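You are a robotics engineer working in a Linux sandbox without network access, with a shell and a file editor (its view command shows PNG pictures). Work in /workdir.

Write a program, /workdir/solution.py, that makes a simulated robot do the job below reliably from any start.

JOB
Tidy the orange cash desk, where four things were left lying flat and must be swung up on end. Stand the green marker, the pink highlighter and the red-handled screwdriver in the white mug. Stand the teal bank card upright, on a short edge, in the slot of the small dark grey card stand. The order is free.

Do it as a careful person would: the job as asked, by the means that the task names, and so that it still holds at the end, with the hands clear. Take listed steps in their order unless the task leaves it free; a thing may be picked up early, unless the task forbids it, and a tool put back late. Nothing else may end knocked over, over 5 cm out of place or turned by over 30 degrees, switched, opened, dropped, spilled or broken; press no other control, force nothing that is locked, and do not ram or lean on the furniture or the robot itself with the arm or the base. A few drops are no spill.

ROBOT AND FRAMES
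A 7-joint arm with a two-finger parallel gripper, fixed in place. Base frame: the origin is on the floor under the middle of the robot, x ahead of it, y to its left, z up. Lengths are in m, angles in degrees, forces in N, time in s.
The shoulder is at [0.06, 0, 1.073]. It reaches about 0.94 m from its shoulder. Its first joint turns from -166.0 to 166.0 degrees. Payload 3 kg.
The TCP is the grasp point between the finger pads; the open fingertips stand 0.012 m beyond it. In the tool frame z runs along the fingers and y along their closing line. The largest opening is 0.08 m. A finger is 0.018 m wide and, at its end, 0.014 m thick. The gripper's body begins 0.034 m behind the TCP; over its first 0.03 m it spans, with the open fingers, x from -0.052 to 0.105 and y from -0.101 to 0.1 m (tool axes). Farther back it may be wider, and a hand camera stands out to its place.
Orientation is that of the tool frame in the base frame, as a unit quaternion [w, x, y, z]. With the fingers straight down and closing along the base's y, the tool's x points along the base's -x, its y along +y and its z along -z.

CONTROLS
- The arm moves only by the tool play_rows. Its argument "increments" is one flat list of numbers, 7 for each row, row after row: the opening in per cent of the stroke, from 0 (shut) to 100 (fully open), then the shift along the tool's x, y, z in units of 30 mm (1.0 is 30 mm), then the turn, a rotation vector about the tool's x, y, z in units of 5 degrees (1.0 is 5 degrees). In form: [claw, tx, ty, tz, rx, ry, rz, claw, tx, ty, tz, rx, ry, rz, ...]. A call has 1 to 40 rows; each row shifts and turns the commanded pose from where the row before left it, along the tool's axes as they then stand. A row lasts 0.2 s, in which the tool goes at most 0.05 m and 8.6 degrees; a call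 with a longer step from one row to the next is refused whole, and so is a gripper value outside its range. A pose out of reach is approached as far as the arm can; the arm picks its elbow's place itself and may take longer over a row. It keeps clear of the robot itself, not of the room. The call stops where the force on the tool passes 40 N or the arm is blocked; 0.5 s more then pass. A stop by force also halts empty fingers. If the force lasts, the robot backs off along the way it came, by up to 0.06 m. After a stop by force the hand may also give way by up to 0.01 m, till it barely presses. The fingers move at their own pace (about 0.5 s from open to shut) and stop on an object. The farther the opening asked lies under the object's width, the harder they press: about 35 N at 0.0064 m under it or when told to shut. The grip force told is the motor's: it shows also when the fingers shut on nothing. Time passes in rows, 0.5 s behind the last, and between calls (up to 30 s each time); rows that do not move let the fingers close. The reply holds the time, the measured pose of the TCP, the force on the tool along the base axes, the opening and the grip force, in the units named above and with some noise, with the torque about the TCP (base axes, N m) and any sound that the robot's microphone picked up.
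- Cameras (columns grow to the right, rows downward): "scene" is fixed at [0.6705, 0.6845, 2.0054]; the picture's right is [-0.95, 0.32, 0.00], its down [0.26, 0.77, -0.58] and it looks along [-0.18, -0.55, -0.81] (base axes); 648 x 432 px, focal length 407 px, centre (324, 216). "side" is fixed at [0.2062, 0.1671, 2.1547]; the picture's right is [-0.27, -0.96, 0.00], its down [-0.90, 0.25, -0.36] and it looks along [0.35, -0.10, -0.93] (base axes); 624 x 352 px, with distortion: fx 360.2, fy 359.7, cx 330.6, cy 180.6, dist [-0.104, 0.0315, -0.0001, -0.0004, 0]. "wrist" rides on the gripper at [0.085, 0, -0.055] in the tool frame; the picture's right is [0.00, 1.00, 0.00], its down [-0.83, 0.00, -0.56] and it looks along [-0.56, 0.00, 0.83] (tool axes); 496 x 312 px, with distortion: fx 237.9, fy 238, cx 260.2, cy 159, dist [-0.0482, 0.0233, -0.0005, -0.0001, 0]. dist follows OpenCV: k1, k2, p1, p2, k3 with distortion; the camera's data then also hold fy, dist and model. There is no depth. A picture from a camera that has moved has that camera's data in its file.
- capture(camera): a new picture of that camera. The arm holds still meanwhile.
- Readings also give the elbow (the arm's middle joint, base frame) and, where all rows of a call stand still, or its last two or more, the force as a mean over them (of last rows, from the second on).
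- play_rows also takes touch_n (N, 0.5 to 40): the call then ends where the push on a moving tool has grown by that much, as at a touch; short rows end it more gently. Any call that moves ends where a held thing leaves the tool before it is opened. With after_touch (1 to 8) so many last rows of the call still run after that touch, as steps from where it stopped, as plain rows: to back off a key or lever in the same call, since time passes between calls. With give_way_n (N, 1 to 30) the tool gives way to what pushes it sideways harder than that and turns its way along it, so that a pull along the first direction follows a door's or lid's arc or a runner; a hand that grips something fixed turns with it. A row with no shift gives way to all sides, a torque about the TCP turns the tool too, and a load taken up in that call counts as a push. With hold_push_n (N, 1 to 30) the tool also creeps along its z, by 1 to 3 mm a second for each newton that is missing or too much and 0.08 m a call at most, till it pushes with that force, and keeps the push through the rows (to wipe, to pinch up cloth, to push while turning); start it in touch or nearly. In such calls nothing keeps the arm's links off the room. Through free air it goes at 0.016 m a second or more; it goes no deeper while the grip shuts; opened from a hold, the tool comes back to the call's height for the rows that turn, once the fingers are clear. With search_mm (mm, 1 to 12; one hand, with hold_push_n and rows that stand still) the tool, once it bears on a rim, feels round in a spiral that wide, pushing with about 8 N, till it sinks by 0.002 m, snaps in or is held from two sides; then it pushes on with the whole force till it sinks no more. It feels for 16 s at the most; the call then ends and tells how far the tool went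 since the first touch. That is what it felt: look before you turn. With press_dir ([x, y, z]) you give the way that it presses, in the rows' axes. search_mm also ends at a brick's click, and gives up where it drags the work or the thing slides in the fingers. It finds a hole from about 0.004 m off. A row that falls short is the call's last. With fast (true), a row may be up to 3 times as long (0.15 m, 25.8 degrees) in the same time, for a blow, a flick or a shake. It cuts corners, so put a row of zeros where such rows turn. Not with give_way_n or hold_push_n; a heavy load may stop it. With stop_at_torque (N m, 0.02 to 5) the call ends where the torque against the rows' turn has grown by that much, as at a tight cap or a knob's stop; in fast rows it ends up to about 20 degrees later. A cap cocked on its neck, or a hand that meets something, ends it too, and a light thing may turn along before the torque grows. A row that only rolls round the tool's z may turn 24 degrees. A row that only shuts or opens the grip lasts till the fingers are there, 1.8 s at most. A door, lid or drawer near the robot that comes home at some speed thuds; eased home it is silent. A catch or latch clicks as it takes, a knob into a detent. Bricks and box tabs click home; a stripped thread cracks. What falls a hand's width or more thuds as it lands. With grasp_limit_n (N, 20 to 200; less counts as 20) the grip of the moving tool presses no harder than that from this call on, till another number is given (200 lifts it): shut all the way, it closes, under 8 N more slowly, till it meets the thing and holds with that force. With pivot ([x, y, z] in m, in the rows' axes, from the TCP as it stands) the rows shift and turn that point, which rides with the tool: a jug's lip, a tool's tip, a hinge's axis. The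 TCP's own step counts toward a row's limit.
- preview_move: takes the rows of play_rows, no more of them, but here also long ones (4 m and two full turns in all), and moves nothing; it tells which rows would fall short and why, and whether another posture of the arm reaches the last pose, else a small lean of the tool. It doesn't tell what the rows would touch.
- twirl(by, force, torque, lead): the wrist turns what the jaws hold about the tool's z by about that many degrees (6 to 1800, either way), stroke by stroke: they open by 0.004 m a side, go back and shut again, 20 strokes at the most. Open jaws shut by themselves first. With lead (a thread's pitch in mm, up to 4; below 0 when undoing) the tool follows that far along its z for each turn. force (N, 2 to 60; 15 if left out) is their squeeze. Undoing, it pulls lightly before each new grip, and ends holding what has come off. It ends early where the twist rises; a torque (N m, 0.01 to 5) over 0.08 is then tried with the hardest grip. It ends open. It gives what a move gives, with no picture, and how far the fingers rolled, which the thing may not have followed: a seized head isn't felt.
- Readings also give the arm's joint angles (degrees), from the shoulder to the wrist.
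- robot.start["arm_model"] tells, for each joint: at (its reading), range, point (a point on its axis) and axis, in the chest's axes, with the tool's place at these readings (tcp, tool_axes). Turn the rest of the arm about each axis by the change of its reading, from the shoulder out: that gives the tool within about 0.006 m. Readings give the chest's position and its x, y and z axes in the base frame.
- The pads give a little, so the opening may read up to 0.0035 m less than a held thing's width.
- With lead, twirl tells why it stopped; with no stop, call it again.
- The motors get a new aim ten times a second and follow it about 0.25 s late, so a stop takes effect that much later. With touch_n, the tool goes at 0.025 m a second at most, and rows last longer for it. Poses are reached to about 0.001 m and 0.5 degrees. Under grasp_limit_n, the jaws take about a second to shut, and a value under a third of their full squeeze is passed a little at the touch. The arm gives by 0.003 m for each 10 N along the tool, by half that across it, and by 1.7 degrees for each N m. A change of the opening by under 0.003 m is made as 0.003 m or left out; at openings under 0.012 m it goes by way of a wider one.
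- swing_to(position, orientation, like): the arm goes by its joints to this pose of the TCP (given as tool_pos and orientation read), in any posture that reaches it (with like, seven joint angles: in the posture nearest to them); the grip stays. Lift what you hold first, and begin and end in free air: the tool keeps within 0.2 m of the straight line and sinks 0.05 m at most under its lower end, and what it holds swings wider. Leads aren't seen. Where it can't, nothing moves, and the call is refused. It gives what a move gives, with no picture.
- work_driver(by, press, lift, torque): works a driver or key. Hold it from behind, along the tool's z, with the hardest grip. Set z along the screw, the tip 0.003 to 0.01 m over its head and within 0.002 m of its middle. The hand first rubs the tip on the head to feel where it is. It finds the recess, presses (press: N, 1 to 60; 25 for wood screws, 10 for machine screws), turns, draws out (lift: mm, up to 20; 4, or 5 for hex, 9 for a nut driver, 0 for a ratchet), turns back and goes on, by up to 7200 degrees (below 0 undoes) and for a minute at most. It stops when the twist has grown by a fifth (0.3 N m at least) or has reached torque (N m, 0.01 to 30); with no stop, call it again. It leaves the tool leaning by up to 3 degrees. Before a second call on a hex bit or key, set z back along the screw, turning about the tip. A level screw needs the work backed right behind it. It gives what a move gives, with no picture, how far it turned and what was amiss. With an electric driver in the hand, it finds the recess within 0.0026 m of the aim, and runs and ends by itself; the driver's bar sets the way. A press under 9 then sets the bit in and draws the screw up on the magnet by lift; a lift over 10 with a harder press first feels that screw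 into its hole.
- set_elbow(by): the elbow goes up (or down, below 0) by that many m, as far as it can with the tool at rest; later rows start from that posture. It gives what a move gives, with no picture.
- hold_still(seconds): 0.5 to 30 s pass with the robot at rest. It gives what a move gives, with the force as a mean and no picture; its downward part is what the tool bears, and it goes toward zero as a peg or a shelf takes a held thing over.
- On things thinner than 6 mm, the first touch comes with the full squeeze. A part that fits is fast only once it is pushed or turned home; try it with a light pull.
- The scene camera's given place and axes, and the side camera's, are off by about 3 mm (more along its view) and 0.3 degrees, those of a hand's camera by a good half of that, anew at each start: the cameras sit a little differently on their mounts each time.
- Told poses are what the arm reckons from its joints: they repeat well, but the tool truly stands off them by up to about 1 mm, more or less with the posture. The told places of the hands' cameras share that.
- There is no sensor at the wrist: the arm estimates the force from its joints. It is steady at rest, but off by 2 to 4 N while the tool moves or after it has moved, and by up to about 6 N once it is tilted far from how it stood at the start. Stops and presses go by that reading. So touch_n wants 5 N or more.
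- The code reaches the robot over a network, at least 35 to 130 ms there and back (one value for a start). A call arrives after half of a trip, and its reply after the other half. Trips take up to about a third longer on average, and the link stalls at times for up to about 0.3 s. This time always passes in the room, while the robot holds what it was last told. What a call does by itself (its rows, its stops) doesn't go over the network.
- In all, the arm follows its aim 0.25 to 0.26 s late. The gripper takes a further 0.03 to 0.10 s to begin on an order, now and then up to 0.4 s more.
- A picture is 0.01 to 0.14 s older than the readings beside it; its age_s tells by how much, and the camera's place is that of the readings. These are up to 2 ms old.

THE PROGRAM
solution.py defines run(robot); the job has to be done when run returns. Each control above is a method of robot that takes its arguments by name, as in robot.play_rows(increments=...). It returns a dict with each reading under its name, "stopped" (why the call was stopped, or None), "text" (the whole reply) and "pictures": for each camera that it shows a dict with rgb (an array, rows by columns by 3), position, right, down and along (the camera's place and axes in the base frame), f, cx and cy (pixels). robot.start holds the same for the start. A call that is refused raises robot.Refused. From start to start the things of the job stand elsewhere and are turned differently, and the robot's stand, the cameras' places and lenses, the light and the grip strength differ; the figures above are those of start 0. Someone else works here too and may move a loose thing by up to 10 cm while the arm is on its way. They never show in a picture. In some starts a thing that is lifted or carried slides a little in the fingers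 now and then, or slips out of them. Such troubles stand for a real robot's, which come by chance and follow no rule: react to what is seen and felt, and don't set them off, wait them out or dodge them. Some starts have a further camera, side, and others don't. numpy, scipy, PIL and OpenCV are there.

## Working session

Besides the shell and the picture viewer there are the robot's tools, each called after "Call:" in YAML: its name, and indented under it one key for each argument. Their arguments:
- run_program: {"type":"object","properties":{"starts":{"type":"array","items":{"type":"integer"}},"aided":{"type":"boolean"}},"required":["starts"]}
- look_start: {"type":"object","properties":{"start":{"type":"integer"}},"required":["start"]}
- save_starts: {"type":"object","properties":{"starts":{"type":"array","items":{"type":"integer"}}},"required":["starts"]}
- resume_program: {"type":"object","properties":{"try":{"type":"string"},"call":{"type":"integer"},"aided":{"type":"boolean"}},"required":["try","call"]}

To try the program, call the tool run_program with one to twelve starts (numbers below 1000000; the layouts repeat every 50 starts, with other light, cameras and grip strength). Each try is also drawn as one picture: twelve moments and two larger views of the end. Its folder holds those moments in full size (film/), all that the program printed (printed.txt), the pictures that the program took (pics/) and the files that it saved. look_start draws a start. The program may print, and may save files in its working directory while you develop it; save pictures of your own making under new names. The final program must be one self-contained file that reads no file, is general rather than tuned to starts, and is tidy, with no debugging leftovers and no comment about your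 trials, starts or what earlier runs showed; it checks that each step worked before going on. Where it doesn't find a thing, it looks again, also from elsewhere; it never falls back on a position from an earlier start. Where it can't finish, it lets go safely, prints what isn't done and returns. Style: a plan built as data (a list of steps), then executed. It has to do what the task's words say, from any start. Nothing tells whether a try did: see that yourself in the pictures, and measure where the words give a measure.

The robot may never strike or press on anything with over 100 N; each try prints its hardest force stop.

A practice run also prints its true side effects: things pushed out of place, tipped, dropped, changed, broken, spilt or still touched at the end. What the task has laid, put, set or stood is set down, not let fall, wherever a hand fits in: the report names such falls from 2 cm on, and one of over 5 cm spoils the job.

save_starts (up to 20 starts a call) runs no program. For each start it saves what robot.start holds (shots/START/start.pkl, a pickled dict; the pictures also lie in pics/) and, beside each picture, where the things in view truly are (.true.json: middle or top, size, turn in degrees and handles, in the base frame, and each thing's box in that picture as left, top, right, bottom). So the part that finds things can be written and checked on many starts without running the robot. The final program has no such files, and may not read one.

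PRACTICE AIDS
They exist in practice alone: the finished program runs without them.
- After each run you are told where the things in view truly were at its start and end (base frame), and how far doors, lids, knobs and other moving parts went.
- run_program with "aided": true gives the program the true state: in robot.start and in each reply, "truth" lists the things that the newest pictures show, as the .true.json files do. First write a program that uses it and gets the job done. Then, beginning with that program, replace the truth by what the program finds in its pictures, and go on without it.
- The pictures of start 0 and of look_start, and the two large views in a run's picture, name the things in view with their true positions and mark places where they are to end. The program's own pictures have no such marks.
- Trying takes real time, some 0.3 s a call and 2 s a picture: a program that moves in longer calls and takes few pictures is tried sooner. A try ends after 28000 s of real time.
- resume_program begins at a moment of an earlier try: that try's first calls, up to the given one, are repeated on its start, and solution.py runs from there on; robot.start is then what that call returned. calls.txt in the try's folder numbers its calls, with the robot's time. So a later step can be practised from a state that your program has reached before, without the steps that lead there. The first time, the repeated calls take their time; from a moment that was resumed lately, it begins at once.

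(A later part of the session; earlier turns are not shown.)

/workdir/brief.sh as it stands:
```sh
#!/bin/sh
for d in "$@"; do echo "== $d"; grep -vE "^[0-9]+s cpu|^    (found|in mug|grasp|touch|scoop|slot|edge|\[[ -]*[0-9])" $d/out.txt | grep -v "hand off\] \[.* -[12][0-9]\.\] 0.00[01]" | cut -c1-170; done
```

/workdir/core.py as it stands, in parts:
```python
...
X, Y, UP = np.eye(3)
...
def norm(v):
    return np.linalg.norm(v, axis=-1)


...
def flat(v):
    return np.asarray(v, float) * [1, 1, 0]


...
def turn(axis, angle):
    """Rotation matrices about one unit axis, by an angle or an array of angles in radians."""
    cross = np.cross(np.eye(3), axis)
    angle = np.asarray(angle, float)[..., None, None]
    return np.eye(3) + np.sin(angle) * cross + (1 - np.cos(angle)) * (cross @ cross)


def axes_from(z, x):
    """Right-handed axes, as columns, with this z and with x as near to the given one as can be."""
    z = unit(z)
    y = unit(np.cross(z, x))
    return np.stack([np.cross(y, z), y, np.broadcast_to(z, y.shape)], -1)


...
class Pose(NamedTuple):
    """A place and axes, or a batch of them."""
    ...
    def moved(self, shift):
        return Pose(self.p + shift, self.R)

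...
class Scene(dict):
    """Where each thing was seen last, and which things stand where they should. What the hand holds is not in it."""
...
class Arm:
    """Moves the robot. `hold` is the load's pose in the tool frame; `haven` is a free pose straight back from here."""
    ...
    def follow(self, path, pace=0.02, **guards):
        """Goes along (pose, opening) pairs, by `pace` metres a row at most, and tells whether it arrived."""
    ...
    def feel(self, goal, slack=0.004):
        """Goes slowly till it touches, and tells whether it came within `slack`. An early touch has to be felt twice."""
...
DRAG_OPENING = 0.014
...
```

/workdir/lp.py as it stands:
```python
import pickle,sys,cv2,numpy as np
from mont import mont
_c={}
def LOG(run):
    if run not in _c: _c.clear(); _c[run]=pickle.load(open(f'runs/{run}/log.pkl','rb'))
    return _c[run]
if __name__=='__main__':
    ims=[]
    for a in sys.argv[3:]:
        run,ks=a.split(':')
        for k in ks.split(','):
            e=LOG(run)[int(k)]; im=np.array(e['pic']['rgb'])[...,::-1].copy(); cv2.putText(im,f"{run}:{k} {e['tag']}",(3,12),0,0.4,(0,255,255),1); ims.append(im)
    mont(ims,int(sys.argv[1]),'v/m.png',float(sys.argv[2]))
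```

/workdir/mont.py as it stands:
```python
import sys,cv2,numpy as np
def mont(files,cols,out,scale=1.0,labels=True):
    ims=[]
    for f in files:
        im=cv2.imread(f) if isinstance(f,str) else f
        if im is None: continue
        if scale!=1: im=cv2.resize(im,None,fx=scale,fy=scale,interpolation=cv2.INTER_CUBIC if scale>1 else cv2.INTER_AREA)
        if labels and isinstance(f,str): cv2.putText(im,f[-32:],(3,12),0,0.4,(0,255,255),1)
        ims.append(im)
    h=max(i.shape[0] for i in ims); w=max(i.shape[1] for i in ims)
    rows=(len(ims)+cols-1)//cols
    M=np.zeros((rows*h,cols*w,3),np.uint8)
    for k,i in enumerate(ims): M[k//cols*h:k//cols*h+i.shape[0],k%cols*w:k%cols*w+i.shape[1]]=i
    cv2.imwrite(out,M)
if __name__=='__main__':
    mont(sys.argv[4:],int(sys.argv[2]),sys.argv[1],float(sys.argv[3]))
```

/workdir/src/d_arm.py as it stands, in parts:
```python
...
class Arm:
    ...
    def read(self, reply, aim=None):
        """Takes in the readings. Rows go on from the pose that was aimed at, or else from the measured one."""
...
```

Call:
run_program:
  starts: [17,20,21,22,23,24,25,26]
  aided: true

```text
start 17: the program ran to its end; ended at 435 s after 262 calls; force stops 1, the hardest at 40 N; side effects: none; picture: runs/022_start17/film.png
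truly, at the start (base frame, m): marker pen middle [0.449, 0.297, 1.119], turned -22.0 degrees; mug middle [0.658, 0.276, 1.157], turned 32.0 degrees; highlighter middle [0.825, 0.198, 1.118], turned -101.0 degrees; cross screwdriver middle [0.609, 0.145, 1.117], turned -90.0 degrees; bank card middle [0.437, 0.385, 1.11], turned -90.0 degrees; payment card stand first well top [0.5, -0.105, 1.122], turned -90.0 degrees; card terminal clear key middle [0.447, 0.071, 1.153], slid to -0.0 (shut 0.0, open 0.003); card terminal seven key middle [0.473, 0.071, 1.153], slid to -0.0 (shut 0.0, open 0.003); card terminal zero key middle [0.447, 0.045, 1.153], slid to -0.0 (shut 0.0, open 0.003); card terminal four key middle [0.499, 0.071, 1.153], slid to -0.0 (shut 0.0, open 0.003); card terminal eight key middle [0.473, 0.045, 1.153], slid to -0.0 (shut 0.0, open 0.003); card terminal enter key middle [0.447, 0.019, 1.153], slid to -0.0 (shut 0.0, open 0.003); card terminal five key middle [0.499, 0.045, 1.153], slid to -0.0 (shut 0.0, open 0.003); card terminal one key middle [0.525, 0.071, 1.153], slid to -0.0 (shut 0.0, open 0.003); card terminal nine key middle [0.473, 0.019, 1.153], slid to -0.0 (shut 0.0, open 0.003); card terminal two key middle [0.525, 0.045, 1.153], slid to -0.0 (shut 0.0, open 0.003)
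truly, at the end (base frame, m): marker pen middle [0.642, 0.287, 1.185], turned 86.0 degrees; mug middle [0.658, 0.276, 1.157], turned 32.0 degrees; highlighter middle [0.66, 0.256, 1.178], turned -38.0 degrees; cross screwdriver middle [0.625, 0.25, 1.187], turned 73.0 degrees; bank card middle [0.502, -0.107, 1.165], turned 90.0 degrees; payment card stand first well top [0.5, -0.108, 1.122], turned -90.0 degrees; card terminal one key middle [0.525, 0.071, 1.153], slid to -0.0 (shut 0.0, open 0.003); card terminal four key middle [0.499, 0.071, 1.153], slid to -0.0 (shut 0.0, open 0.003); card terminal two key middle [0.525, 0.045, 1.153], slid to -0.0 (shut 0.0, open 0.003); card terminal seven key middle [0.473, 0.071, 1.153], slid to -0.0 (shut 0.0, open 0.003); card terminal five key middle [0.499, 0.045, 1.153], slid to -0.0 (shut 0.0, open 0.003); card terminal middle [0.53, 0.045, 1.141], turned -90.0 degrees; card terminal three key middle [0.525, 0.019, 1.153], slid to -0.0 (shut 0.0, open 0.003); card terminal eight key middle [0.473, 0.045, 1.153], slid to -0.0 (shut 0.0, open 0.003); card terminal clear key middle [0.447, 0.071, 1.153], slid to -0.0 (shut 0.0, open 0.003); card terminal six key middle [0.499, 0.019, 1.153], slid to -0.0 (shut 0.0, open 0.003)
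truly, parts that move: card terminal clear key slides from 0 (shut) to 3 (open) mm: -0 at the start, -0 to -0 on the way, -0 at the end; card terminal seven key slides from 0 (shut) to 3 (open) mm: -0 at the start, -0 to -0 on the way, -0 at the end; card terminal zero key slides from 0 (shut) to 3 (open) mm: -0 at the start, -0 to -0 on the way, -0 at the end; card terminal four key slides from 0 (shut) to 3 (open) mm: -0 at the start, -0 to -0 on the way, -0 at the end; card terminal eight key slides from 0 (shut) to 3 (open) mm: -0 at the start, -0 to -0 on the way, -0 at the end; card terminal enter key slides from 0 (shut) to 3 (open) mm: -0 at the start, -0 to -0 on the way, -0 at the end; card terminal five key slides from 0 (shut) to 3 (open) mm: -0 at the start, -0 to -0 on the way, -0 at the end; card terminal one key slides from 0 (shut) to 3 (open) mm: -0 at the start, -0 to -0 on the way, -0 at the end

start 20: the program ran to its end; ended at 368 s after 220 calls; force stops 0; side effects: none; picture: runs/022_start20/film.png
truly, at the start (base frame, m): marker pen middle [0.494, 0.291, 1.119], turned 158.0 degrees; mug middle [0.795, 0.317, 1.157], turned -162.0 degrees; highlighter middle [0.655, 0.305, 1.118], turned -31.0 degrees; cross screwdriver middle [0.609, 0.145, 1.117], turned -90.0 degrees; bank card middle [0.437, 0.385, 1.11], turned -90.0 degrees; payment card stand first well top [0.5, -0.105, 1.122], turned -90.0 degrees; card terminal zero key middle [0.447, 0.045, 1.153], slid to -0.0 (shut 0.0, open 0.003); card terminal enter key middle [0.447, 0.019, 1.153], slid to -0.0 (shut 0.0, open 0.003); card terminal clear key middle [0.447, 0.071, 1.153], slid to -0.0 (shut 0.0, open 0.003); card terminal eight key middle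 [0.473, 0.045, 1.153], slid to -0.0 (shut 0.0, open 0.003); card terminal nine key middle [0.473, 0.019, 1.153], slid to -0.0 (shut 0.0, open 0.003); card terminal seven key middle [0.473, 0.071, 1.153], slid to -0.0 (shut 0.0, open 0.003); card terminal five key middle [0.499, 0.045, 1.153], slid to -0.0 (shut 0.0, open 0.003); card terminal six key middle [0.499, 0.019, 1.153], slid to -0.0 (shut 0.0, open 0.003); card terminal four key middle [0.499, 0.071, 1.153], slid to -0.0 (shut 0.0, open 0.003); card terminal two key middle [0.525, 0.045, 1.153], slid to -0.0 (shut 0.0, open 0.003)
truly, at the end (base frame, m): marker pen middle [0.799, 0.341, 1.184], turned -37.0 degrees; mug middle [0.795, 0.317, 1.157], turned -162.0 degrees; highlighter middle [0.824, 0.305, 1.178], turned 105.0 degrees; cross screwdriver middle [0.795, 0.307, 1.186], turned 78.0 degrees; bank card middle [0.498, -0.106, 1.165], turned 90.0 degrees; payment card stand first well top [0.5, -0.107, 1.122], turned -90.0 degrees; card terminal one key middle [0.525, 0.071, 1.153], slid to -0.0 (shut 0.0, open 0.003); card terminal four key middle [0.499, 0.071, 1.153], slid to -0.0 (shut 0.0, open 0.003); card terminal two key middle [0.525, 0.045, 1.153], slid to -0.0 (shut 0.0, open 0.003); card terminal middle [0.53, 0.045, 1.141], turned -90.0 degrees; card terminal seven key middle [0.473, 0.071, 1.153], slid to -0.0 (shut 0.0, open 0.003); card terminal five key middle [0.499, 0.045, 1.153], slid to -0.0 (shut 0.0, open 0.003); card terminal three key middle [0.525, 0.019, 1.153], slid to -0.0 (shut 0.0, open 0.003); card terminal clear key middle [0.447, 0.071, 1.153], slid to -0.0 (shut 0.0, open 0.003); card terminal eight key middle [0.473, 0.045, 1.153], slid to -0.0 (shut 0.0,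 open 0.003); card terminal six key middle [0.499, 0.019, 1.153], slid to -0.0 (shut 0.0, open 0.003)
truly, parts that move: card terminal zero key slides from 0 (shut) to 3 (open) mm: -0 at the start, -0 to -0 on the way, -0 at the end; card terminal enter key slides from 0 (shut) to 3 (open) mm: -0 at the start, -0 to -0 on the way, -0 at the end; card terminal clear key slides from 0 (shut) to 3 (open) mm: -0 at the start, -0 to -0 on the way, -0 at the end; card terminal eight key slides from 0 (shut) to 3 (open) mm: -0 at the start, -0 to -0 on the way, -0 at the end; card terminal nine key slides from 0 (shut) to 3 (open) mm: -0 at the start, -0 to -0 on the way, -0 at the end; card terminal seven key slides from 0 (shut) to 3 (open) mm: -0 at the start, -0 to -0 on the way, -0 at the end; card terminal five key slides from 0 (shut) to 3 (open) mm: -0 at the start, -0 to -0 on the way, -0 at the end; card terminal six key slides from 0 (shut) to 3 (open) mm: -0 at the start, -0 to -0 on the way, -0 at the end

start 21: the program ran to its end; ended at 1182 s after 693 calls; force stops 0; side effects: none; picture: runs/022_start21/film.png
truly, at the start (base frame, m): marker pen middle [0.467, 0.213, 1.119], turned 79.0 degrees; mug middle [0.669, 0.283, 1.157], turned 61.0 degrees; highlighter middle [0.511, 0.369, 1.118], turned 92.0 degrees; cross screwdriver middle [0.559, 0.095, 1.117], turned -90.0 degrees; bank card middle [0.387, 0.335, 1.11], turned -90.0 degrees; payment card stand first well top [0.45, -0.155, 1.122], turned -90.0 degrees; card terminal clear key middle [0.397, 0.021, 1.153], slid to -0.0 (shut 0.0, open 0.003); card terminal zero key middle [0.397, -0.005, 1.153], slid to -0.0 (shut 0.0, open 0.003); card terminal enter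 key middle [0.397, -0.031, 1.153], slid to -0.0 (shut 0.0, open 0.003); card terminal seven key middle [0.423, 0.021, 1.153], slid to -0.0 (shut 0.0, open 0.003); card terminal eight key middle [0.423, -0.005, 1.153], slid to -0.0 (shut 0.0, open 0.003); card terminal nine key middle [0.423, -0.031, 1.153], slid to -0.0 (shut 0.0, open 0.003); card terminal four key middle [0.449, 0.021, 1.153], slid to -0.0 (shut 0.0, open 0.003); card terminal five key middle [0.449, -0.005, 1.153], slid to -0.0 (shut 0.0, open 0.003); card terminal six key middle [0.449, -0.031, 1.153], slid to -0.0 (shut 0.0, open 0.003); card terminal one key middle [0.475, 0.021, 1.153], slid to -0.0 (shut 0.0, open 0.003)
truly, at the end (base frame, m): marker pen middle [0.678, 0.273, 1.181], turned 85.0 degrees; mug middle [0.669, 0.283, 1.157], turned 61.0 degrees; highlighter middle [0.662, 0.285, 1.178], turned 168.0 degrees; cross screwdriver middle [0.653, 0.267, 1.176], turned 100.0 degrees; bank card middle [0.539, -0.124, 1.11], turned 89.0 degrees; payment card stand first well top [0.45, -0.155, 1.122], turned -90.0 degrees; card terminal one key middle [0.475, 0.021, 1.153], slid to -0.0 (shut 0.0, open 0.003); card terminal four key middle [0.449, 0.021, 1.153], slid to -0.0 (shut 0.0, open 0.003); card terminal two key middle [0.475, -0.005, 1.153], slid to -0.0 (shut 0.0, open 0.003); card terminal seven key middle [0.423, 0.021, 1.153], slid to -0.0 (shut 0.0, open 0.003); card terminal middle [0.48, -0.005, 1.141], turned -90.0 degrees; card terminal five key middle [0.449, -0.005, 1.153], slid to -0.0 (shut 0.0, open 0.003); card terminal three key middle [0.475, -0.031, 1.153], slid to -0.0 (shut 0.0, open 0.003); card terminal clear key middle [0.397, 0.021, 1.153], slid to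 -0.0 (shut 0.0, open 0.003); card terminal eight key middle [0.423, -0.005, 1.153], slid to -0.0 (shut 0.0, open 0.003); card terminal six key middle [0.449, -0.031, 1.153], slid to -0.0 (shut 0.0, open 0.003)
truly, parts that move: card terminal clear key slides from 0 (shut) to 3 (open) mm: -0 at the start, -0 to -0 on the way, -0 at the end; card terminal zero key slides from 0 (shut) to 3 (open) mm: -0 at the start, -0 to -0 on the way, -0 at the end; card terminal enter key slides from 0 (shut) to 3 (open) mm: -0 at the start, -0 to -0 on the way, -0 at the end; card terminal seven key slides from 0 (shut) to 3 (open) mm: -0 at the start, -0 to -0 on the way, -0 at the end; card terminal eight key slides from 0 (shut) to 3 (open) mm: -0 at the start, -0 to -0 on the way, -0 at the end; card terminal nine key slides from 0 (shut) to 3 (open) mm: -0 at the start, -0 to -0 on the way, -0 at the end; card terminal four key slides from 0 (shut) to 3 (open) mm: -0 at the start, -0 to -0 on the way, -0 at the end; card terminal five key slides from 0 (shut) to 3 (open) mm: -0 at the start, -0 to -0 on the way, -0 at the end

start 22: the program ran to its end; ended at 827 s after 389 calls; force stops 1, the hardest at 40 N; side effects: none; picture: runs/022_start22/film.png
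truly, at the start (base frame, m): marker pen middle [0.473, 0.292, 1.119], turned -62.0 degrees; mug middle [0.698, 0.514, 1.157], turned -146.0 degrees; highlighter middle [0.66, 0.303, 1.118], turned 108.0 degrees; cross screwdriver middle [0.609, 0.145, 1.117], turned -90.0 degrees; bank card middle [0.437, 0.385, 1.11], turned -90.0 degrees; payment card stand first well top [0.5, -0.105, 1.122], turned -90.0 degrees; card terminal enter key middle [0.447, 0.019, 1.153], slid to -0.0 (shut 0.0, open 0.003); card terminal nine key middle [0.473, 0.019, 1.153], slid to -0.0 (shut 0.0, open 0.003); card terminal zero key middle [0.447, 0.045, 1.153], slid to -0.0 (shut 0.0, open 0.003); payment card stand middle [0.5, -0.105, 1.131], turned -90.0 degrees; card terminal six key middle [0.499, 0.019, 1.153], slid to -0.0 (shut 0.0, open 0.003); card terminal eight key middle [0.473, 0.045, 1.153], slid to -0.0 (shut 0.0, open 0.003); card terminal clear key middle [0.447, 0.071, 1.153], slid to -0.0 (shut 0.0, open 0.003); card terminal three key middle [0.525, 0.019, 1.153], slid to -0.0 (shut 0.0, open 0.003); card terminal five key middle [0.499, 0.045, 1.153], slid to -0.0 (shut 0.0, open 0.003); card terminal seven key middle [0.473, 0.071, 1.153], slid to -0.0 (shut 0.0, open 0.003)
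truly, at the end (base frame, m): marker pen middle [0.72, 0.504, 1.184], turned 94.0 degrees; mug middle [0.698, 0.514, 1.157], turned -146.0 degrees; highlighter middle [0.7, 0.541, 1.177], turned -12.0 degrees; cross screwdriver middle [0.855, 0.564, 1.117], turned -35.0 degrees; bank card middle [0.504, -0.109, 1.165], turned 90.0 degrees; payment card stand first well top [0.502, -0.11, 1.122], turned -90.0 degrees
truly, parts that move: card terminal enter key slides from 0 (shut) to 3 (open) mm: -0 at the start, -0 to -0 on the way, -0 at the end; card terminal nine key slides from 0 (shut) to 3 (open) mm: -0 at the start, -0 to -0 on the way, -0 at the end; card terminal zero key slides from 0 (shut) to 3 (open) mm: -0 at the start, -0 to -0 on the way, -0 at the end; card terminal six key slides from 0 (shut) to 3 (open) mm: -0 at the start, -0 to -0 on the way, -0 at the end; card terminal eight key slides from 0 (shut) to 3 (open) mm: -0 at the start, -0 to -0 on the way, -0 at the end; card terminal clear key slides from 0 (shut) to 3 (open) mm: -0 at the start, -0 to -0 on the way, -0 at the end; card terminal three key slides from 0 (shut) to 3 (open) mm: -0 at the start, -0 to -0 on the way, -0 at the end; card terminal five key slides from 0 (shut) to 3 (open) mm: -0 at the start, -0 to -0 on the way, -0 at the end

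start 23: the program ran to its end; ended at 509 s after 296 calls; force stops 0; side effects: none; picture: runs/022_start23/film.png
truly, at the start (base frame, m): marker pen middle [0.683, 0.3, 1.119], turned 0.0 degrees; mug middle [0.799, 0.437, 1.157], turned 153.0 degrees; highlighter middle [0.722, 0.2, 1.118], turned -173.0 degrees; cross screwdriver middle [0.659, 0.095, 1.117], turned -90.0 degrees; bank card middle [0.487, 0.335, 1.11], turned -90.0 degrees; payment card stand first well top [0.55, -0.155, 1.122], turned -90.0 degrees
truly, at the end (base frame, m): marker pen middle [0.808, 0.409, 1.184], turned 67.0 degrees; mug middle [0.799, 0.437, 1.157], turned 153.0 degrees; highlighter middle [0.817, 0.45, 1.178], turned 87.0 degrees; cross screwdriver middle [0.791, 0.438, 1.188], turned 104.0 degrees; bank card middle [0.549, -0.157, 1.165], turned -90.0 degrees; payment card stand first well top [0.55, -0.157, 1.122], turned -90.0 degrees; card terminal one key middle [0.575, 0.021, 1.153], slid to -0.0 (shut 0.0, open 0.003); card terminal four key middle [0.549, 0.021, 1.153], slid to -0.0 (shut 0.0, open 0.003); card terminal two key middle [0.575, -0.005, 1.153], slid to -0.0 (shut 0.0, open 0.003); card terminal seven key middle [0.523, 0.021, 1.153], slid to -0.0 (shut 0.0, open 0.003); card terminal middle [0.58, -0.005, 1.141], turned -90.0 degrees
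truly, parts that move: card terminal four key slides from 0 (shut) to 3 (open) mm: -0 at the start, -0 to -0 on the way, -0 at the end; card terminal one key slides from 0 (shut) to 3 (open) mm: -0 at the start, -0 to -0 on the way, -0 at the end; card terminal seven key slides from 0 (shut) to 3 (open) mm: -0 at the start, -0 to -0 on the way, -0 at the end; card terminal clear key slides from 0 (shut) to 3 (open) mm: -0 at the start, -0 to -0 on the way, -0 at the end; card terminal five key slides from 0 (shut) to 3 (open) mm: -0 at the start, -0 to -0 on the way, -0 at the end; card terminal two key slides from 0 (shut) to 3 (open) mm: -0 at the start, -0 to -0 on the way, -0 at the end; card terminal eight key slides from 0 (shut) to 3 (open) mm: -0 at the start, -0 to -0 on the way, -0 at the end; card terminal zero key slides from 0 (shut) to 3 (open) mm: -0 at the start, -0 to -0 on the way, -0 at the end

start 24: the program ran to its end; ended at 375 s after 222 calls; force stops 1, the hardest at 40 N; side effects: none; picture: runs/022_start24/film.png
truly, at the start (base frame, m): marker pen middle [0.407, -0.162, 1.119], turned 48.0 degrees; mug middle [0.865, -0.163, 1.157], turned -49.0 degrees; highlighter middle [0.57, -0.254, 1.118], turned 115.0 degrees; cross screwdriver middle [0.462, -0.328, 1.117], turned -135.0 degrees; bank card middle [0.511, -0.037, 1.11], turned -135.0 degrees; payment card stand first well top [0.209, -0.428, 1.122], turned -135.0 degrees; card terminal enter key middle [0.259, -0.303, 1.153], slid to -0.0 (shut 0.0, open 0.003); card terminal nine key middle [0.277, -0.321, 1.153], slid to -0.0 (shut 0.0, open 0.003); card terminal six key middle [0.296, -0.339, 1.153], slid to -0.0 (shut 0.0, open 0.003); card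 terminal three key middle [0.314, -0.358, 1.153], slid to -0.0 (shut 0.0, open 0.003); card terminal zero key middle [0.277, -0.284, 1.153], slid to -0.0 (shut 0.0, open 0.003); card terminal eight key middle [0.296, -0.303, 1.153], slid to -0.0 (shut 0.0, open 0.003); payment card stand middle [0.209, -0.428, 1.131], turned -135.0 degrees; card terminal five key middle [0.314, -0.321, 1.153], slid to -0.0 (shut 0.0, open 0.003); card terminal two key middle [0.332, -0.339, 1.153], slid to -0.0 (shut 0.0, open 0.003); card terminal clear key middle [0.296, -0.266, 1.153], slid to -0.0 (shut 0.0, open 0.003)
truly, at the end (base frame, m): marker pen middle [0.849, -0.173, 1.184], turned -112.0 degrees; mug middle [0.865, -0.163, 1.157], turned -49.0 degrees; highlighter middle [0.866, -0.131, 1.178], turned 54.0 degrees; cross screwdriver middle [0.827, -0.15, 1.188], turned 44.0 degrees; bank card middle [0.211, -0.428, 1.165], turned 45.0 degrees; payment card stand first well top [0.21, -0.426, 1.122], turned -135.0 degrees; card terminal one key middle [0.351, -0.321, 1.153], slid to -0.0 (shut 0.0, open 0.003); cash desk upper drawer middle [0.691, -0.387, 0.926], slid to 0.0 (shut 0.0, open 0.328); card terminal four key middle [0.332, -0.303, 1.153], slid to -0.0 (shut 0.0, open 0.003); card terminal two key middle [0.332, -0.339, 1.153], slid to -0.0 (shut 0.0, open 0.003)
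truly, parts that move: card terminal enter key slides from 0 (shut) to 3 (open) mm: -0 at the start, -0 to -0 on the way, -0 at the end; card terminal nine key slides from 0 (shut) to 3 (open) mm: -0 at the start, -0 to -0 on the way, -0 at the end; card terminal six key slides from 0 (shut) to 3 (open) mm: -0 at the start, -0 to -0 on the way, -0 at the end; card terminal three key slides from 0 (shut) to 3 (open) mm: -0 at the start, -0 to -0 on the way, -0 at the end; card terminal zero key slides from 0 (shut) to 3 (open) mm: -0 at the start, -0 to -0 on the way, -0 at the end; card terminal eight key slides from 0 (shut) to 3 (open) mm: -0 at the start, -0 to -0 on the way, -0 at the end; card terminal five key slides from 0 (shut) to 3 (open) mm: -0 at the start, -0 to -0 on the way, -0 at the end; card terminal two key slides from 0 (shut) to 3 (open) mm: -0 at the start, -0 to -0 on the way, -0 at the end

start 25: the program ran to its end; ended at 347 s after 211 calls; force stops 0; side effects: none; picture: runs/022_start25/film.png
truly, at the start (base frame, m): marker pen middle [0.608, 0.36, 1.119], turned 134.0 degrees; mug middle [0.819, 0.294, 1.157], turned 152.0 degrees; highlighter middle [0.69, 0.165, 1.118], turned 173.0 degrees; cross screwdriver middle [0.609, 0.095, 1.117], turned -90.0 degrees; bank card middle [0.437, 0.335, 1.11], turned -90.0 degrees; payment card stand first well top [0.5, -0.155, 1.122], turned -90.0 degrees; card terminal clear key middle [0.447, 0.021, 1.153], slid to -0.0 (shut 0.0, open 0.003); card terminal seven key middle [0.473, 0.021, 1.153], slid to -0.0 (shut 0.0, open 0.003); card terminal zero key middle [0.447, -0.005, 1.153], slid to -0.0 (shut 0.0, open 0.003); card terminal four key middle [0.499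, 0.021, 1.153], slid to -0.0 (shut 0.0, open 0.003); card terminal eight key middle [0.473, -0.005, 1.153], slid to -0.0 (shut 0.0, open 0.003); card terminal one key middle [0.525, 0.021, 1.153], slid to -0.0 (shut 0.0, open 0.003); card terminal five key middle [0.499, -0.005, 1.153], slid to -0.0 (shut 0.0, open 0.003); card terminal enter key middle [0.447, -0.031, 1.153], slid to -0.0 (shut 0.0, open 0.003); card terminal nine key middle [0.473, -0.031, 1.153], slid to -0.0 (shut 0.0, open 0.003); card terminal two key middle [0.525, -0.005, 1.153], slid to -0.0 (shut 0.0, open 0.003)
truly, at the end (base frame, m): marker pen middle [0.848, 0.267, 1.185], turned 125.0 degrees; mug middle [0.819, 0.294, 1.157], turned 152.0 degrees; highlighter middle [0.837, 0.307, 1.178], turned 96.0 degrees; cross screwdriver middle [0.81, 0.286, 1.187], turned 143.0 degrees; bank card middle [0.499, -0.153, 1.165], turned 91.0 degrees; payment card stand first well top [0.5, -0.153, 1.122], turned -90.0 degrees; card terminal one key middle [0.525, 0.021, 1.153], slid to -0.0 (shut 0.0, open 0.003); card terminal two key middle [0.525, -0.005, 1.153], slid to -0.0 (shut 0.0, open 0.003); card terminal four key middle [0.499, 0.021, 1.153], slid to -0.0 (shut 0.0, open 0.003); card terminal middle [0.53, -0.005, 1.141], turned -90.0 degrees; card terminal three key middle [0.525, -0.031, 1.153], slid to -0.0 (shut 0.0, open 0.003); card terminal five key middle [0.499, -0.005, 1.153], slid to -0.0 (shut 0.0, open 0.003); card terminal seven key middle [0.473, 0.021, 1.153], slid to -0.0 (shut 0.0, open 0.003); card terminal six key middle [0.499, -0.031, 1.153], slid to -0.0 (shut 0.0, open 0.003); card terminal eight key middle [0.473, -0.005, 1.153], slid to -0.0 (shut 0.0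, open 0.003); card terminal clear key middle [0.447, 0.021, 1.153], slid to -0.0 (shut 0.0, open 0.003)
truly, parts that move: card terminal clear key slides from 0 (shut) to 3 (open) mm: -0 at the start, -0 to -0 on the way, -0 at the end; card terminal seven key slides from 0 (shut) to 3 (open) mm: -0 at the start, -0 to -0 on the way, -0 at the end; card terminal zero key slides from 0 (shut) to 3 (open) mm: -0 at the start, -0 to -0 on the way, -0 at the end; card terminal four key slides from 0 (shut) to 3 (open) mm: -0 at the start, -0 to -0 on the way, -0 at the end; card terminal eight key slides from 0 (shut) to 3 (open) mm: -0 at the start, -0 to -0 on the way, -0 at the end; card terminal one key slides from 0 (shut) to 3 (open) mm: -0 at the start, -0 to -0 on the way, -0 at the end; card terminal five key slides from 0 (shut) to 3 (open) mm: -0 at the start, -0 to -0 on the way, -0 at the end; card terminal enter key slides from 0 (shut) to 3 (open) mm: -0 at the start, -0 to -0 on the way, -0 at the end

start 26: the program ran to its end; ended at 345 s after 197 calls; force stops 0; side effects: none; picture: runs/022_start26/film.png
truly, at the start (base frame, m): marker pen middle [0.413, 0.293, 1.119], turned -169.0 degrees; mug middle [0.706, 0.579, 1.157], turned 85.0 degrees; highlighter middle [0.779, 0.301, 1.118], turned -163.0 degrees; cross screwdriver middle [0.559, 0.195, 1.117], turned -90.0 degrees; bank card middle [0.387, 0.435, 1.11], turned -90.0 degrees; payment card stand first well top [0.45, -0.055, 1.122], turned -90.0 degrees; card terminal enter key middle [0.397, 0.069, 1.153], slid to -0.0 (shut 0.0, open 0.003); card terminal zero key middle [0.397, 0.095, 1.153], slid to -0.0 (shut 0.0, open 0.003); card terminal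 nine key middle [0.423, 0.069, 1.153], slid to -0.0 (shut 0.0, open 0.003); card terminal eight key middle [0.423, 0.095, 1.153], slid to -0.0 (shut 0.0, open 0.003); card terminal clear key middle [0.397, 0.121, 1.153], slid to -0.0 (shut 0.0, open 0.003); card terminal six key middle [0.449, 0.069, 1.153], slid to -0.0 (shut 0.0, open 0.003); card terminal seven key middle [0.423, 0.121, 1.153], slid to -0.0 (shut 0.0, open 0.003); card terminal five key middle [0.449, 0.095, 1.153], slid to -0.0 (shut 0.0, open 0.003); card terminal three key middle [0.475, 0.069, 1.153], slid to -0.0 (shut 0.0, open 0.003); card terminal four key middle [0.449, 0.121, 1.153], slid to -0.0 (shut 0.0, open 0.003)
truly, at the end (base frame, m): marker pen middle [0.687, 0.578, 1.184], turned -34.0 degrees; mug middle [0.706, 0.579, 1.157], turned 85.0 degrees; highlighter middle [0.714, 0.544, 1.177], turned -93.0 degrees; cross screwdriver middle [0.693, 0.541, 1.186], turned 92.0 degrees; bank card middle [0.452, -0.057, 1.165], turned 90.0 degrees; payment card stand first well top [0.45, -0.057, 1.122], turned -90.0 degrees; card terminal one key middle [0.475, 0.121, 1.153], slid to -0.0 (shut 0.0, open 0.003)
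truly, parts that move: card terminal enter key slides from 0 (shut) to 3 (open) mm: -0 at the start, -0 to -0 on the way, -0 at the end; card terminal zero key slides from 0 (shut) to 3 (open) mm: -0 at the start, -0 to -0 on the way, -0 at the end; card terminal nine key slides from 0 (shut) to 3 (open) mm: -0 at the start, -0 to -0 on the way, -0 at the end; card terminal eight key slides from 0 (shut) to 3 (open) mm: -0 at the start, -0 to -0 on the way, -0 at the end; card terminal clear key slides from 0 (shut) to 3 (open) mm: -0 at the start, -0 to -0 on the way, -0 at the end; card terminal six key slides from 0 (shut) to 3 (open) mm: -0 at the start, -0 to -0 on the way, -0 at the end; card terminal seven key slides from 0 (shut) to 3 (open) mm: -0 at the start, -0 to -0 on the way, -0 at the end; card terminal five key slides from 0 (shut) to 3 (open) mm: -0 at the start, -0 to -0 on the way, -0 at the end
```

```bash
cd /workdir && ./brief.sh runs/022_start* | cut -c1-150; wc -l v/mc3.txt v/mc4.txt; grep FAIL v/mc3.txt v/mc4.txt; sort -k4 v/mc3.txt | tail -5
```

```text
== runs/022_start17
    [truly moved] pink highlighter [0.825, 0.198, 1.118] [0.84, 0.125, 1.119] pick_up pink 14
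pink highlighter, pick_up: the pink highlighter was moved
    [truly moved] pink highlighter [0.84, 0.125, 1.119] [0.534, 0.586, 1.119] set_down  24
pink highlighter, pick_up: the card terminal was moved
    [in hand off] [-0.  0.  5.] 0.0157 pic 39
    [in hand off] [-0.  0.  5.] 0.0157 pic 40
    [stop] play_rows stopped in row 15: the force on the tool passed its limit at 40 N (the readings are from a [0.4172, 0.3767, 1.1236] [-3.4, -0.3, 
All four things stand where they should.
END 434.8 [('green', [1.116, 1.253], 97), ('cool', [1.11, 1.205], 0), ('pink', [1.117, 1.239], 90), ('red', [1.115, 1.26], 10), ('teal', [1.122, 1.208
== runs/022_start20
    [truly moved] red-handled screwdriver [0.609, 0.145, 1.117] [0.477, 0.227, 1.117] set_down  49
    [in hand off] [-2. -0. -5.] 0.001 pic 77
All four things stand where they should.
END 367.9 [('green', [1.116, 1.253], 103), ('cool', [1.11, 1.205], 0), ('pink', [1.116, 1.24], 99), ('red', [1.114, 1.258], 16), ('teal', [1.122, 1.20
== runs/022_start21
    [truly moved] pink highlighter [0.511, 0.369, 1.118] [0.451, 0.37, 1.118] pick_up pink 14
pink highlighter, pick_up: the pink highlighter was moved
    [in hand off] [-3.  0.  4.] 0.0158 pic 24
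    [in hand off] [-3.  0.  4.] 0.0158 pic 25
    [in hand off] [-3.  1.  4.] 0.0158 pic 26
    [in hand off] [-3.  1.  4.] 0.0158 pic 27
    [in hand off] [-3.  1.  4.] 0.0158 pic 28
    [in hand off] [-3.  1.  4.] 0.0158 pic 29
    [refused] swing_to [11.4, 10.4, -1.4, 63.8, 36.1, 104.1, -68.4] [3.0, 21.6, 0.8, 60.5, 66.3, 98.2, -81.8]
teal bank card, square_up: the card did not come down on the desk
    [in hand off] [83. 18. 40.] 0.0 pic 80
    [in hand off] [  57. -162.   94.] 0.0 pic 81
    [refused] swing_to [-1.0, -25.8, -14.6, 117.0, -6.2, 87.9, -104.3] [4.4, -73.7, -6.7, 150.7, -34.6, 65.3, -87.8]
    [refused] swing_to [2.2, -49.8, -10.9, 133.8, -20.7, 76.7, -96.0] [4.4, -73.7, -6.7, 150.7, -34.6, 65.3, -87.8]
teal bank card, check_slot: the card does not stand in the slot
    [refused] swing_to [15.7, -45.5, -12.4, 131.5, -34.1, 81.4, -119.8] [-1.0, -77.4, -4.4, 153.1, -29.9, 64.1, -68.7]
    [refused] swing_to [7.7, -61.4, -8.5, 142.1, -32.1, 73.0, -94.2] [-1.0, -77.4, -4.4, 153.1, -29.9, 64.1, -68.7]
teal bank card, slide_over_edge: found no way to slide the card
teal bank card, slide_over_edge: the card stand was moved
teal bank card, slide_over_edge: found no way to slide the card
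teal bank card, slide_over_edge: the card does not follow the fingers
    [truly moved] teal bank card [0.539, -0.107, 1.11] [0.626, -0.098, 1.11] locate teal 171
teal bank card, slide_over_edge: found no way to slide the card
teal bank card, slide_over_edge: found no way to slide the card
teal bank card, slide_over_edge: found no way to slide the card
teal bank card, slide_over_edge: found no way to slide the card
teal bank card, slide_over_edge: found no way to slide the card
teal bank card, slide_over_edge: found no way to slide the card
teal bank card, slide_over_edge: found no way to slide the card
teal bank card, slide_over_edge: found no way to slide the card
Not done: teal bank card
END 1182.3 [('green', [1.116, 1.246], 64), ('cool', [1.11, 1.205], 0), ('pink', [1.117, 1.24], 86), ('red', [1.113, 1.239], 35), ('teal', [1.11, 1.111
== runs/022_start22
    [in hand off] [ 0. -1.  5.] 0.0149 pic 20
    [in hand off] [ 0. -1.  5.] 0.0149 pic 21
    [in hand off] [ 0. -1.  5.] 0.0149 pic 22
    [stop] play_rows stopped in row 8: the held thing left the tool; the commanded pose is now the measured one [0.5589, 0.1446, 1.1803] [-1.1, -2.0, 
red-handled screwdriver, pick_up: the red-handled screwdriver slipped out of the fingers
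   NOT in mug red [1.108, 1.126]
    [truly moved] red-handled screwdriver [0.611, 0.155, 1.117] [0.569, 0.229, 1.117] set_down  59
    [stop] swing_to the held thing left the tool; the commanded pose is now the measured one [0.6859, 0.395, 1.4] [-4.8, 0.8, 0.6] 254.0
    [sound] heard: thud, thud 254.0
red-handled screwdriver, stand_in_mug: the arm did not finish its swing (the held thing left the tool; the commanded pose is now the measured one)
   NOT in mug red [1.108, 1.127]
red-handled screwdriver, pick_up: found no way to get at the red-handled screwdriver
red-handled screwdriver, pick_up: found no way to get at the red-handled screwdriver
red-handled screwdriver, pick_up: found no way to get at the red-handled screwdriver
red-handled screwdriver, pick_up: found no way to get at the red-handled screwdriver
red-handled screwdriver, pick_up: found no way to get at the red-handled screwdriver
    [stop] play_rows stopped in row 13: the force on the tool passed its limit at 40 N (the readings are from a [0.4354, 0.3757, 1.1238] [-2.0, -0.8, 
    [in hand off] [ 1. -1.  5.] 0.0011 pic 113
teal bank card, stand_in_slot: the card did not go down the slot
red-handled screwdriver, pick_up: found no way to get at the red-handled screwdriver
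red-handled screwdriver, pick_up: found no way to get at the red-handled screwdriver
red-handled screwdriver, pick_up: found no way to get at the red-handled screwdriver
red-handled screwdriver, pick_up: found no way to get at the red-handled screwdriver
red-handled screwdriver, pick_up: found no way to get at the red-handled screwdriver
red-handled screwdriver, pick_up: found no way to get at the red-handled screwdriver
red-handled screwdriver, pick_up: found no way to get at the red-handled screwdriver
Not done: red-handled screwdriver
END 826.7 [('green', [1.116, 1.253], 102), ('cool', [1.11, 1.205], 0), ('pink', [1.116, 1.239], 105), ('red', [1.108, 1.127], 90), ('teal', [1.122, 1.
== runs/022_start23
    [truly moved] red-handled screwdriver [0.659, 0.095, 1.117] [0.616, 0.176, 1.117] set_down  50
    [stop] swing_to the held thing left the tool; the commanded pose is now the measured one [0.6761, 0.1567, 1.2944] [-0.1, 0.3, 1.4] 367.9
    [sound] heard: thud 367.9
teal bank card, square_up: the arm did not finish its swing (the held thing left the tool; the commanded pose is now the measured one)
All four things stand where they should.
END 509.4 [('green', [1.116, 1.253], 101), ('cool', [1.11, 1.205], 0), ('pink', [1.116, 1.24], 83), ('red', [1.115, 1.26], 9), ('teal', [1.122, 1.208]
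== runs/022_start24
    [stop] play_rows stopped in row 40: the force on the tool passed its limit at 40 N (the readings are from a [0.5349, 0.0319, 1.1236] [0.7, 1.0, -0
    [refused] swing_to [-60.4, -0.9, 3.3, 83.0, 24.4, 86.6, 48.4] [-23.7, 30.4, 10.6, 43.6, 12.8, 83.3, 93.7]
All four things stand where they should.
END 374.5 [('green', [1.115, 1.253], 100), ('cool', [1.11, 1.205], 0), ('pink', [1.116, 1.24], 84), ('red', [1.116, 1.26], 8), ('teal', [1.122, 1.208]
== runs/022_start25
    [refused] swing_to [9.4, 24.2, 13.5, 50.2, 26.5, 71.5, -22.8] [1.0, 35.4, 22.9, 48.9, 39.6, 43.0, -49.0]
All four things stand where they should.
END 346.7 [('green', [1.116, 1.254], 93), ('cool', [1.11, 1.205], 0), ('pink', [1.116, 1.24], 86), ('red', [1.115, 1.259], 11), ('teal', [1.122, 1.208
== runs/022_start26
    [in hand off] [-1. -0. -4.] 0.0009 pic 68
    [in hand off] [-1. -0. -4.] 0.0009 pic 69
All four things stand where they should.
END 344.4 [('green', [1.115, 1.253], 97), ('cool', [1.11, 1.205], 0), ('pink', [1.116, 1.239], 105), ('red', [1.114, 1.257], 17), ('teal', [1.122, 1.2
   80 v/mc3.txt
  200 v/mc4.txt
  280 total
v/mc3.txt:34 mug g172 r0.89  END END any any any any FAIL
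v/mc3.txt:1 mug g247 r0.89  END END any any any any FAIL
v/mc3.txt:30 mug g118 r0.91  END any any any any FAIL
v/mc3.txt:2 mug g214 r0.92  END any any any any FAIL
v/mc3.txt:2 mug g195 r0.89  END END any any any any FAIL
v/mc3.txt:34 mug g201 r0.90  END any any any any FAIL
v/mc3.txt:13 mug g34 r0.70  FAIL found no way to get at the pink highlighter
v/mc3.txt:33 mug g123 r0.96  any any any any FAIL
v/mc3.txt:36 mug g123 r0.91  END any any any any FAIL
v/mc3.txt:36 mug g123 r0.92  END any any any any FAIL
v/mc3.txt:39 mug g258 r0.92  END any any any any FAIL
v/mc4.txt:0 3 teal g3 r0.62 [ 0.294 -0.302] drag drag FAIL found no way to slide the card
v/mc4.txt:19 3 teal g0 r0.66 [0.104 0.186] FAIL found no way to slide the card
v/mc4.txt:0 3 teal g37 r0.57 [ 0.224 -0.395] drag FAIL found no way to slide the card
v/mc4.txt:38 3 teal g0 r0.39 [ 0.067 -0.339] FAIL found no way to slide the card
v/mc4.txt:14 3 teal g31 r0.60 [ 0.329 -0.303] FAIL found no way to slide the card
v/mc4.txt:24 3 teal g26 r0.63 [ 0.315 -0.364] drag drag FAIL found no way to slide the card
v/mc4.txt:15 3 teal g58 r0.62 [ 0.284 -0.405] drag drag drag FAIL found no way to slide the card
v/mc4.txt:30 3 teal g68 r0.84 [0.32  0.207] FAIL found no way to slide the card
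v/mc4.txt:6 3 teal g22 r0.71 [ 0.341 -0.25 ] FAIL found no way to slide the card
v/mc4.txt:30 3 teal g29 r0.68 [ 0.312 -0.306] FAIL found no way to slide the card
36 mug g123 r0.91  END any any any any FAIL
2 mug g214 r0.92  END any any any any FAIL
36 mug g123 r0.92  END any any any any FAIL
39 mug g258 r0.92  END any any any any FAIL
33 mug g123 r0.96  any any any any FAIL
```

```bash
cd /workdir && sed -n '/locate teal/,$p' runs/022_start21/out.txt | cut -c1-170 | head -90; diff <(sed -n '/def drag/,/def take/p;/^def plan_drag/,/^def upright/p;/def come_down/,/def need_all/p' runs/015_start5/solution.py) <(sed -n '/def drag/,/def take/p;/^def plan_drag/,/^def upright/p;/def come_down/,/def need_all/p' core.py)
```

```text
255s cpu90 p64 locate teal
    found card stand [ 0.121 -0.37   0.   ] err [ 0 -2  0]
263s cpu91 p67 slide_over_edge teal
    found teal bank card [0.062 0.12  0.   ] err [ 2 -2  0]
    scoop 0.095 [-0. 30.] 1.0
    found teal bank card [0.023 0.103 0.   ] err [2 0 0]
    found teal bank card [0.014 0.096 0.   ] err [1 0 0]
313s cpu100 p76 scoop_up teal
    scoop 0.096 [-0. 30.] 1.0
330s cpu100 p80 square_up teal
    touch [ 0.6  0.  26.9]
    touch [ 0.2  0.1 26.9]
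teal bank card, square_up: the card did not come down on the desk
342s cpu101 p80 square_up teal
    [in hand off] [83. 18. 40.] 0.0 pic 80
    edge 0.39 err [16 68 58]
355s cpu101 p81 stand_in_slot teal
    [in hand off] [  57. -162.   94.] 0.0 pic 81
    slot 0.99 err [ 0 -3  0]
371s cpu101 p82 check_slot teal
    [refused] swing_to [-1.0, -25.8, -14.6, 117.0, -6.2, 87.9, -104.3] [4.4, -73.7, -6.7, 150.7, -34.6, 65.3, -87.8]
    [refused] swing_to [2.2, -49.8, -10.9, 133.8, -20.7, 76.7, -96.0] [4.4, -73.7, -6.7, 150.7, -34.6, 65.3, -87.8]
teal bank card, check_slot: the card does not stand in the slot
375s cpu102 p83 locate teal
    found card stand [ 0.117 -0.37   0.   ] err [ 0 -2  0]
    [refused] swing_to [15.7, -45.5, -12.4, 131.5, -34.1, 81.4, -119.8] [-1.0, -77.4, -4.4, 153.1, -29.9, 64.1, -68.7]
    [refused] swing_to [7.7, -61.4, -8.5, 142.1, -32.1, 73.0, -94.2] [-1.0, -77.4, -4.4, 153.1, -29.9, 64.1, -68.7]
382s cpu103 p87 slide_over_edge teal
    found teal bank card [ 0.282 -0.448  0.   ] err [ 0 -4  0]
    scoop 0.077 [-10.  36.] 1.0
    found teal bank card [ 0.231 -0.337  0.   ] err [ 1 -2  0]
    found teal bank card [ 0.233 -0.351  0.   ] err [ 1 -2  0]
teal bank card, slide_over_edge: found no way to slide the card
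447s cpu115 p99 locate teal
    found card stand [ 0.117 -0.37   0.   ] err [ 2 -2  0]
452s cpu116 p102 slide_over_edge teal
    found teal bank card [ 0.233 -0.351  0.   ] err [ 1 -2  0]
    scoop 0.099 [-0. 30.] 1.0
teal bank card, slide_over_edge: the card stand was moved
462s cpu121 p105 locate teal
    found card stand [ 0.114 -0.371  0.   ] err [-1 -3  0]
465s cpu122 p108 slide_over_edge teal
    found teal bank card [ 0.232 -0.352  0.   ] err [-1 -2  0]
    scoop 0.098 [-0. 30.] -1.0
    found teal bank card [ 0.267 -0.414  0.   ] err [-2 -2  0]
    found teal bank card [ 0.259 -0.366  0.   ] err [ 0 -3  0]
    found teal bank card [ 0.247 -0.348  0.   ] err [0 0 0]
    found teal bank card [ 0.201 -0.362  0.   ] err [-1  0  0]
    found teal bank card [ 0.267 -0.325  0.   ] err [-1 -1  0]
teal bank card, slide_over_edge: found no way to slide the card
606s cpu142 p133 locate teal
    found card stand [ 0.116 -0.369  0.   ] err [-1 -1  0]
611s cpu143 p136 slide_over_edge teal
    found teal bank card [ 0.267 -0.325  0.   ] err [-1 -1  0]
    scoop 0.05 [-20.  36.] -1.0
    found teal bank card [ 0.231 -0.39   0.   ] err [-1  0  0]
    found teal bank card [ 0.2   -0.385  0.   ] err [ 0 -1  0]
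    found teal bank card [ 0.228 -0.424  0.   ] err [-1 -2  0]
    found teal bank card [ 0.215 -0.394  0.   ] err [-1 -1  0]
    found teal bank card [ 0.228 -0.336  0.   ] err [ 0 -1  0]
    found teal bank card [ 0.194 -0.349  0.   ] err [0 0 0]
    found teal bank card [ 0.206 -0.321  0.   ] err [-1 -1  0]
teal bank card, slide_over_edge: the card does not follow the fingers
820s cpu169 p171 locate teal
    [truly moved] teal bank card [0.539, -0.107, 1.11] [0.626, -0.098, 1.11] locate teal 171
    found card stand [ 0.116 -0.369  0.   ] err [-1  0  0]
824s cpu171 p174 slide_over_edge teal
    found teal bank card [ 0.292 -0.313  0.   ] err [-1 -1  0]
    scoop 0.037 [-20.  24.] -1.0
teal bank card, slide_over_edge: found no way to slide the card
826s cpu175 p175 check_all cool
    found white mug [0.328 0.052 0.   ] err [-1 -1  0]
    in mug pink err [ 2  1 -1] lean 8.0 [1.117, 1.24]
    in mug green err [-1 -1 -3] lean 24.0 [1.116, 1.246]
    in mug red err [-15  -6  10] lean 15.0 [1.113, 1.239]
835s cpu180 p179 locate teal
    found card stand [ 0.116 -0.369  0.   ] err [-1 -1  0]
842s cpu180 p182 slide_over_edge teal
    found teal bank card [ 0.293 -0.315  0.   ] err [ 0 -3  0]
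    scoop 0.035 [-20.  30.] -1.0
teal bank card, slide_over_edge: found no way to slide the card
847s cpu184 p183 locate teal
    found card stand [ 0.116 -0.37   0.   ] err [-1 -1  0]
854s cpu185 p186 slide_over_edge teal
    found teal bank card [ 0.293 -0.314  0.   ] err [ 0 -3  0]
    scoop 0.036 [-20.  30.] -1.0
teal bank card, slide_over_edge: found no way to slide the card
857s cpu190 p187 locate teal
    found card stand [ 0.115 -0.369  0.   ] err [-2 -1  0]
864s cpu191 p190 slide_over_edge teal
5c5
<         self.follow([(stop, self.opening)], 0.003, hold_push_n=5)
---
>         self.follow([(pose, self.opening) for pose in (press, press, stop)], 0.002, hold_push_n=5)
55c55
<         if not arm.feel(goal.moved(0.025 * UP)):
---
>         if arm.feel(goal.moved(0.025 * UP)):
57,59c57,59
<             arm.feel(goal)
<         if norm(arm.tool.p - goal.p) > 0.004:
<             raise Setback(f"something is in the way above the {thing.name}")
---
>             if arm.feel(goal):
>                 return
>         raise Setback(f"something is in the way above the {thing.name}")
```

```bash
cd /workdir && grep -H "\[stop\].*left the tool" runs/*/out.txt | sed 's/the held thing left the tool; the commanded pose is now the measured one//; s/runs\///; s/\/out.txt//' | cut -c1-130; ls -d runs/*/out.txt | wc -l; python3 - <<'EOF'
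import sys,glob; sys.path.insert(0,'/workdir')
from lp import LOG
import numpy as np
for d in sorted(glob.glob('runs/01[457]_*')+glob.glob('runs/022*')):
    run=d[5:]; L=LOG(run)
    w=[e['width'] for e in L if e['load']=='teal bank card']
    t=[np.degrees(np.arcsin(e['tool'][1][2,0])).round(1) for e in L if e['tag'].startswith('slide') and e['cam']=='wrist' and e['tool'][0][2]<1.16]
    print(run,sorted(set(w)),[float(x) for x in t[:4]],'STOP' if 'its limit' in open(d+'/out.txt').read() else '')
EOF
```

```text
014_start3:    [stop] swing_to  [0.538, 0.2451, 1.2707] [-0.4, 2.5, 3.2] 288.6
014_start4:    [stop] play_rows stopped in row 5:  [0.483, 0.4127, 1.1573] [-1.1, 1.2, -0.8] 66.1
014_start7:    [stop] play_rows stopped in row 8:  [0.7138, 0.055, 1.1823] [1.6, 2.1, 1.2] 66.6
015_start12:    [stop] play_rows stopped in row 7:  [0.512, 0.1449, 1.1752] [0.7, -0.1, -2.1] 199.5
017_start13:    [stop] play_rows stopped in row 7:  [0.5618, 0.1443, 1.175] [1.2, -0.8, 2.4] 254.7
017_start14:    [stop] play_rows stopped in row 8:  [0.4586, 0.3466, 1.1799] [0.1, 0.5, -1.1] 157.0
017_start14:    [stop] play_rows stopped in row 8:  [0.383, 0.3089, 1.198] [-1.3, 0.0, -1.5] 334.6
017_start18:    [stop] play_rows stopped in row 7:  [0.6648, 0.303, 1.1735] [0.4, 1.9, -1.1] 156.7
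022_start22:    [stop] play_rows stopped in row 8:  [0.5589, 0.1446, 1.1803] [-1.1, -2.0, 2.0] 195.3
022_start22:    [stop] swing_to  [0.6859, 0.395, 1.4] [-4.8, 0.8, 0.6] 254.0
022_start23:    [stop] swing_to  [0.6761, 0.1567, 1.2944] [-0.1, 0.3, 1.4] 367.9
49
014_start1 [0.0006, 0.001] [1.1, -0.3] 
014_start2 [0.0002, 0.001] [0.7] 
014_start3 [0.0002, 0.0011] [-1.9, -3.1, 10.8, 3.0] 
014_start4 [0.0009] [-2.2] 
014_start5 [0.0004, 0.0012] [1.2] 
014_start6 [0.0002, 0.0011] [-0.6] 
014_start7 [0.001] [-4.7] 
014_start8 [0.0009] [-0.2, -14.1, 3.1, -12.7] 
015_start10 [0.0011] [-1.9] 
015_start11 [0.0005, 0.001] [7.0, 5.0, 3.7] 
015_start12 [0.0012] [-1.4] 
015_start5 [0.0004, 0.0012] [2.8, 1.7] 
015_start6 [0.0002, 0.0011] [-5.1] 
015_start9 [0.0004, 0.001] [3.1, -1.6] 
017_start13 [0.001] [-7.1] 
017_start14 [0.001] [-0.3, 7.9] 
017_start15 [0.0002, 0.0011] [-0.2] 
017_start16 [0.0011] [-2.1, -0.9] STOP
017_start17 [0.001] [9.0, 3.2, -6.1] 
017_start18 [0.0004, 0.0011] [-0.3] 
017_start19 [0.0003, 0.001] [8.6] 
017_start6 [0.0002, 0.0011] [5.7, -3.3] STOP
022_start17 [0.001] [-0.6, 0.5] STOP
022_start20 [0.001] [1.8, -1.8] 
022_start21 [0.0, 0.0011] [3.4, 0.9, 4.2, -14.3] 
022_start22 [0.0011] [4.2, -1.1, 3.3] STOP
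022_start23 [0.0011] [0.2, 6.7, 4.6, 3.2] 
022_start24 [0.0005, 0.001] [1.8, 0.4] STOP
022_start25 [0.001] [9.2] 
022_start26 [0.0009] [1.9] 
```

```bash
cd /workdir && cat > e7.py <<'EOF'


def run(robot):
    np.set_printoptions(suppress=True,precision=4)
    arm=Arm(robot,Scene()); arm.opening=DRAG_OPENING
    R0=axes_from(-UP,arm.tool.R[:,0]); y0=arm.tool.p[1]
    for tilt,push in ((2,5),(12,5),(2,3),(-10,5),(2,5),(12,5)):
        R=R0@turn(Y,np.radians(tilt)); n=0; dist=0
        arm.aim=arm.tool; up=Pose(flat(arm.tool.p)+1.132*UP,R)
        arm.follow([(arm.tool.moved(0.008*UP),arm.opening),(up,arm.opening)],0.004); arm.feel(up.moved(-0.007*UP))
        for i in range(16):
            if i==0 or arm.stopped: arm.follow([(arm.aim,arm.opening)]*4,hold_push_n=push)
            arm.aim=a=Pose(arm.tool.p,R); g=np.array([0.44,y0+(0.035 if a.p[1]<y0 else -0.035),a.p[2]])
            arm.follow([(Pose(g,R),arm.opening)],0.003,hold_push_n=push); n+=bool(arm.stopped); dist+=norm(arm.tool.p-a.p)
        print(tilt,push,'stops',n,'dist',round(dist,2),arm.tool.p)
EOF
cat core.py e7.py > solution.py
```

```text
(no output)
```

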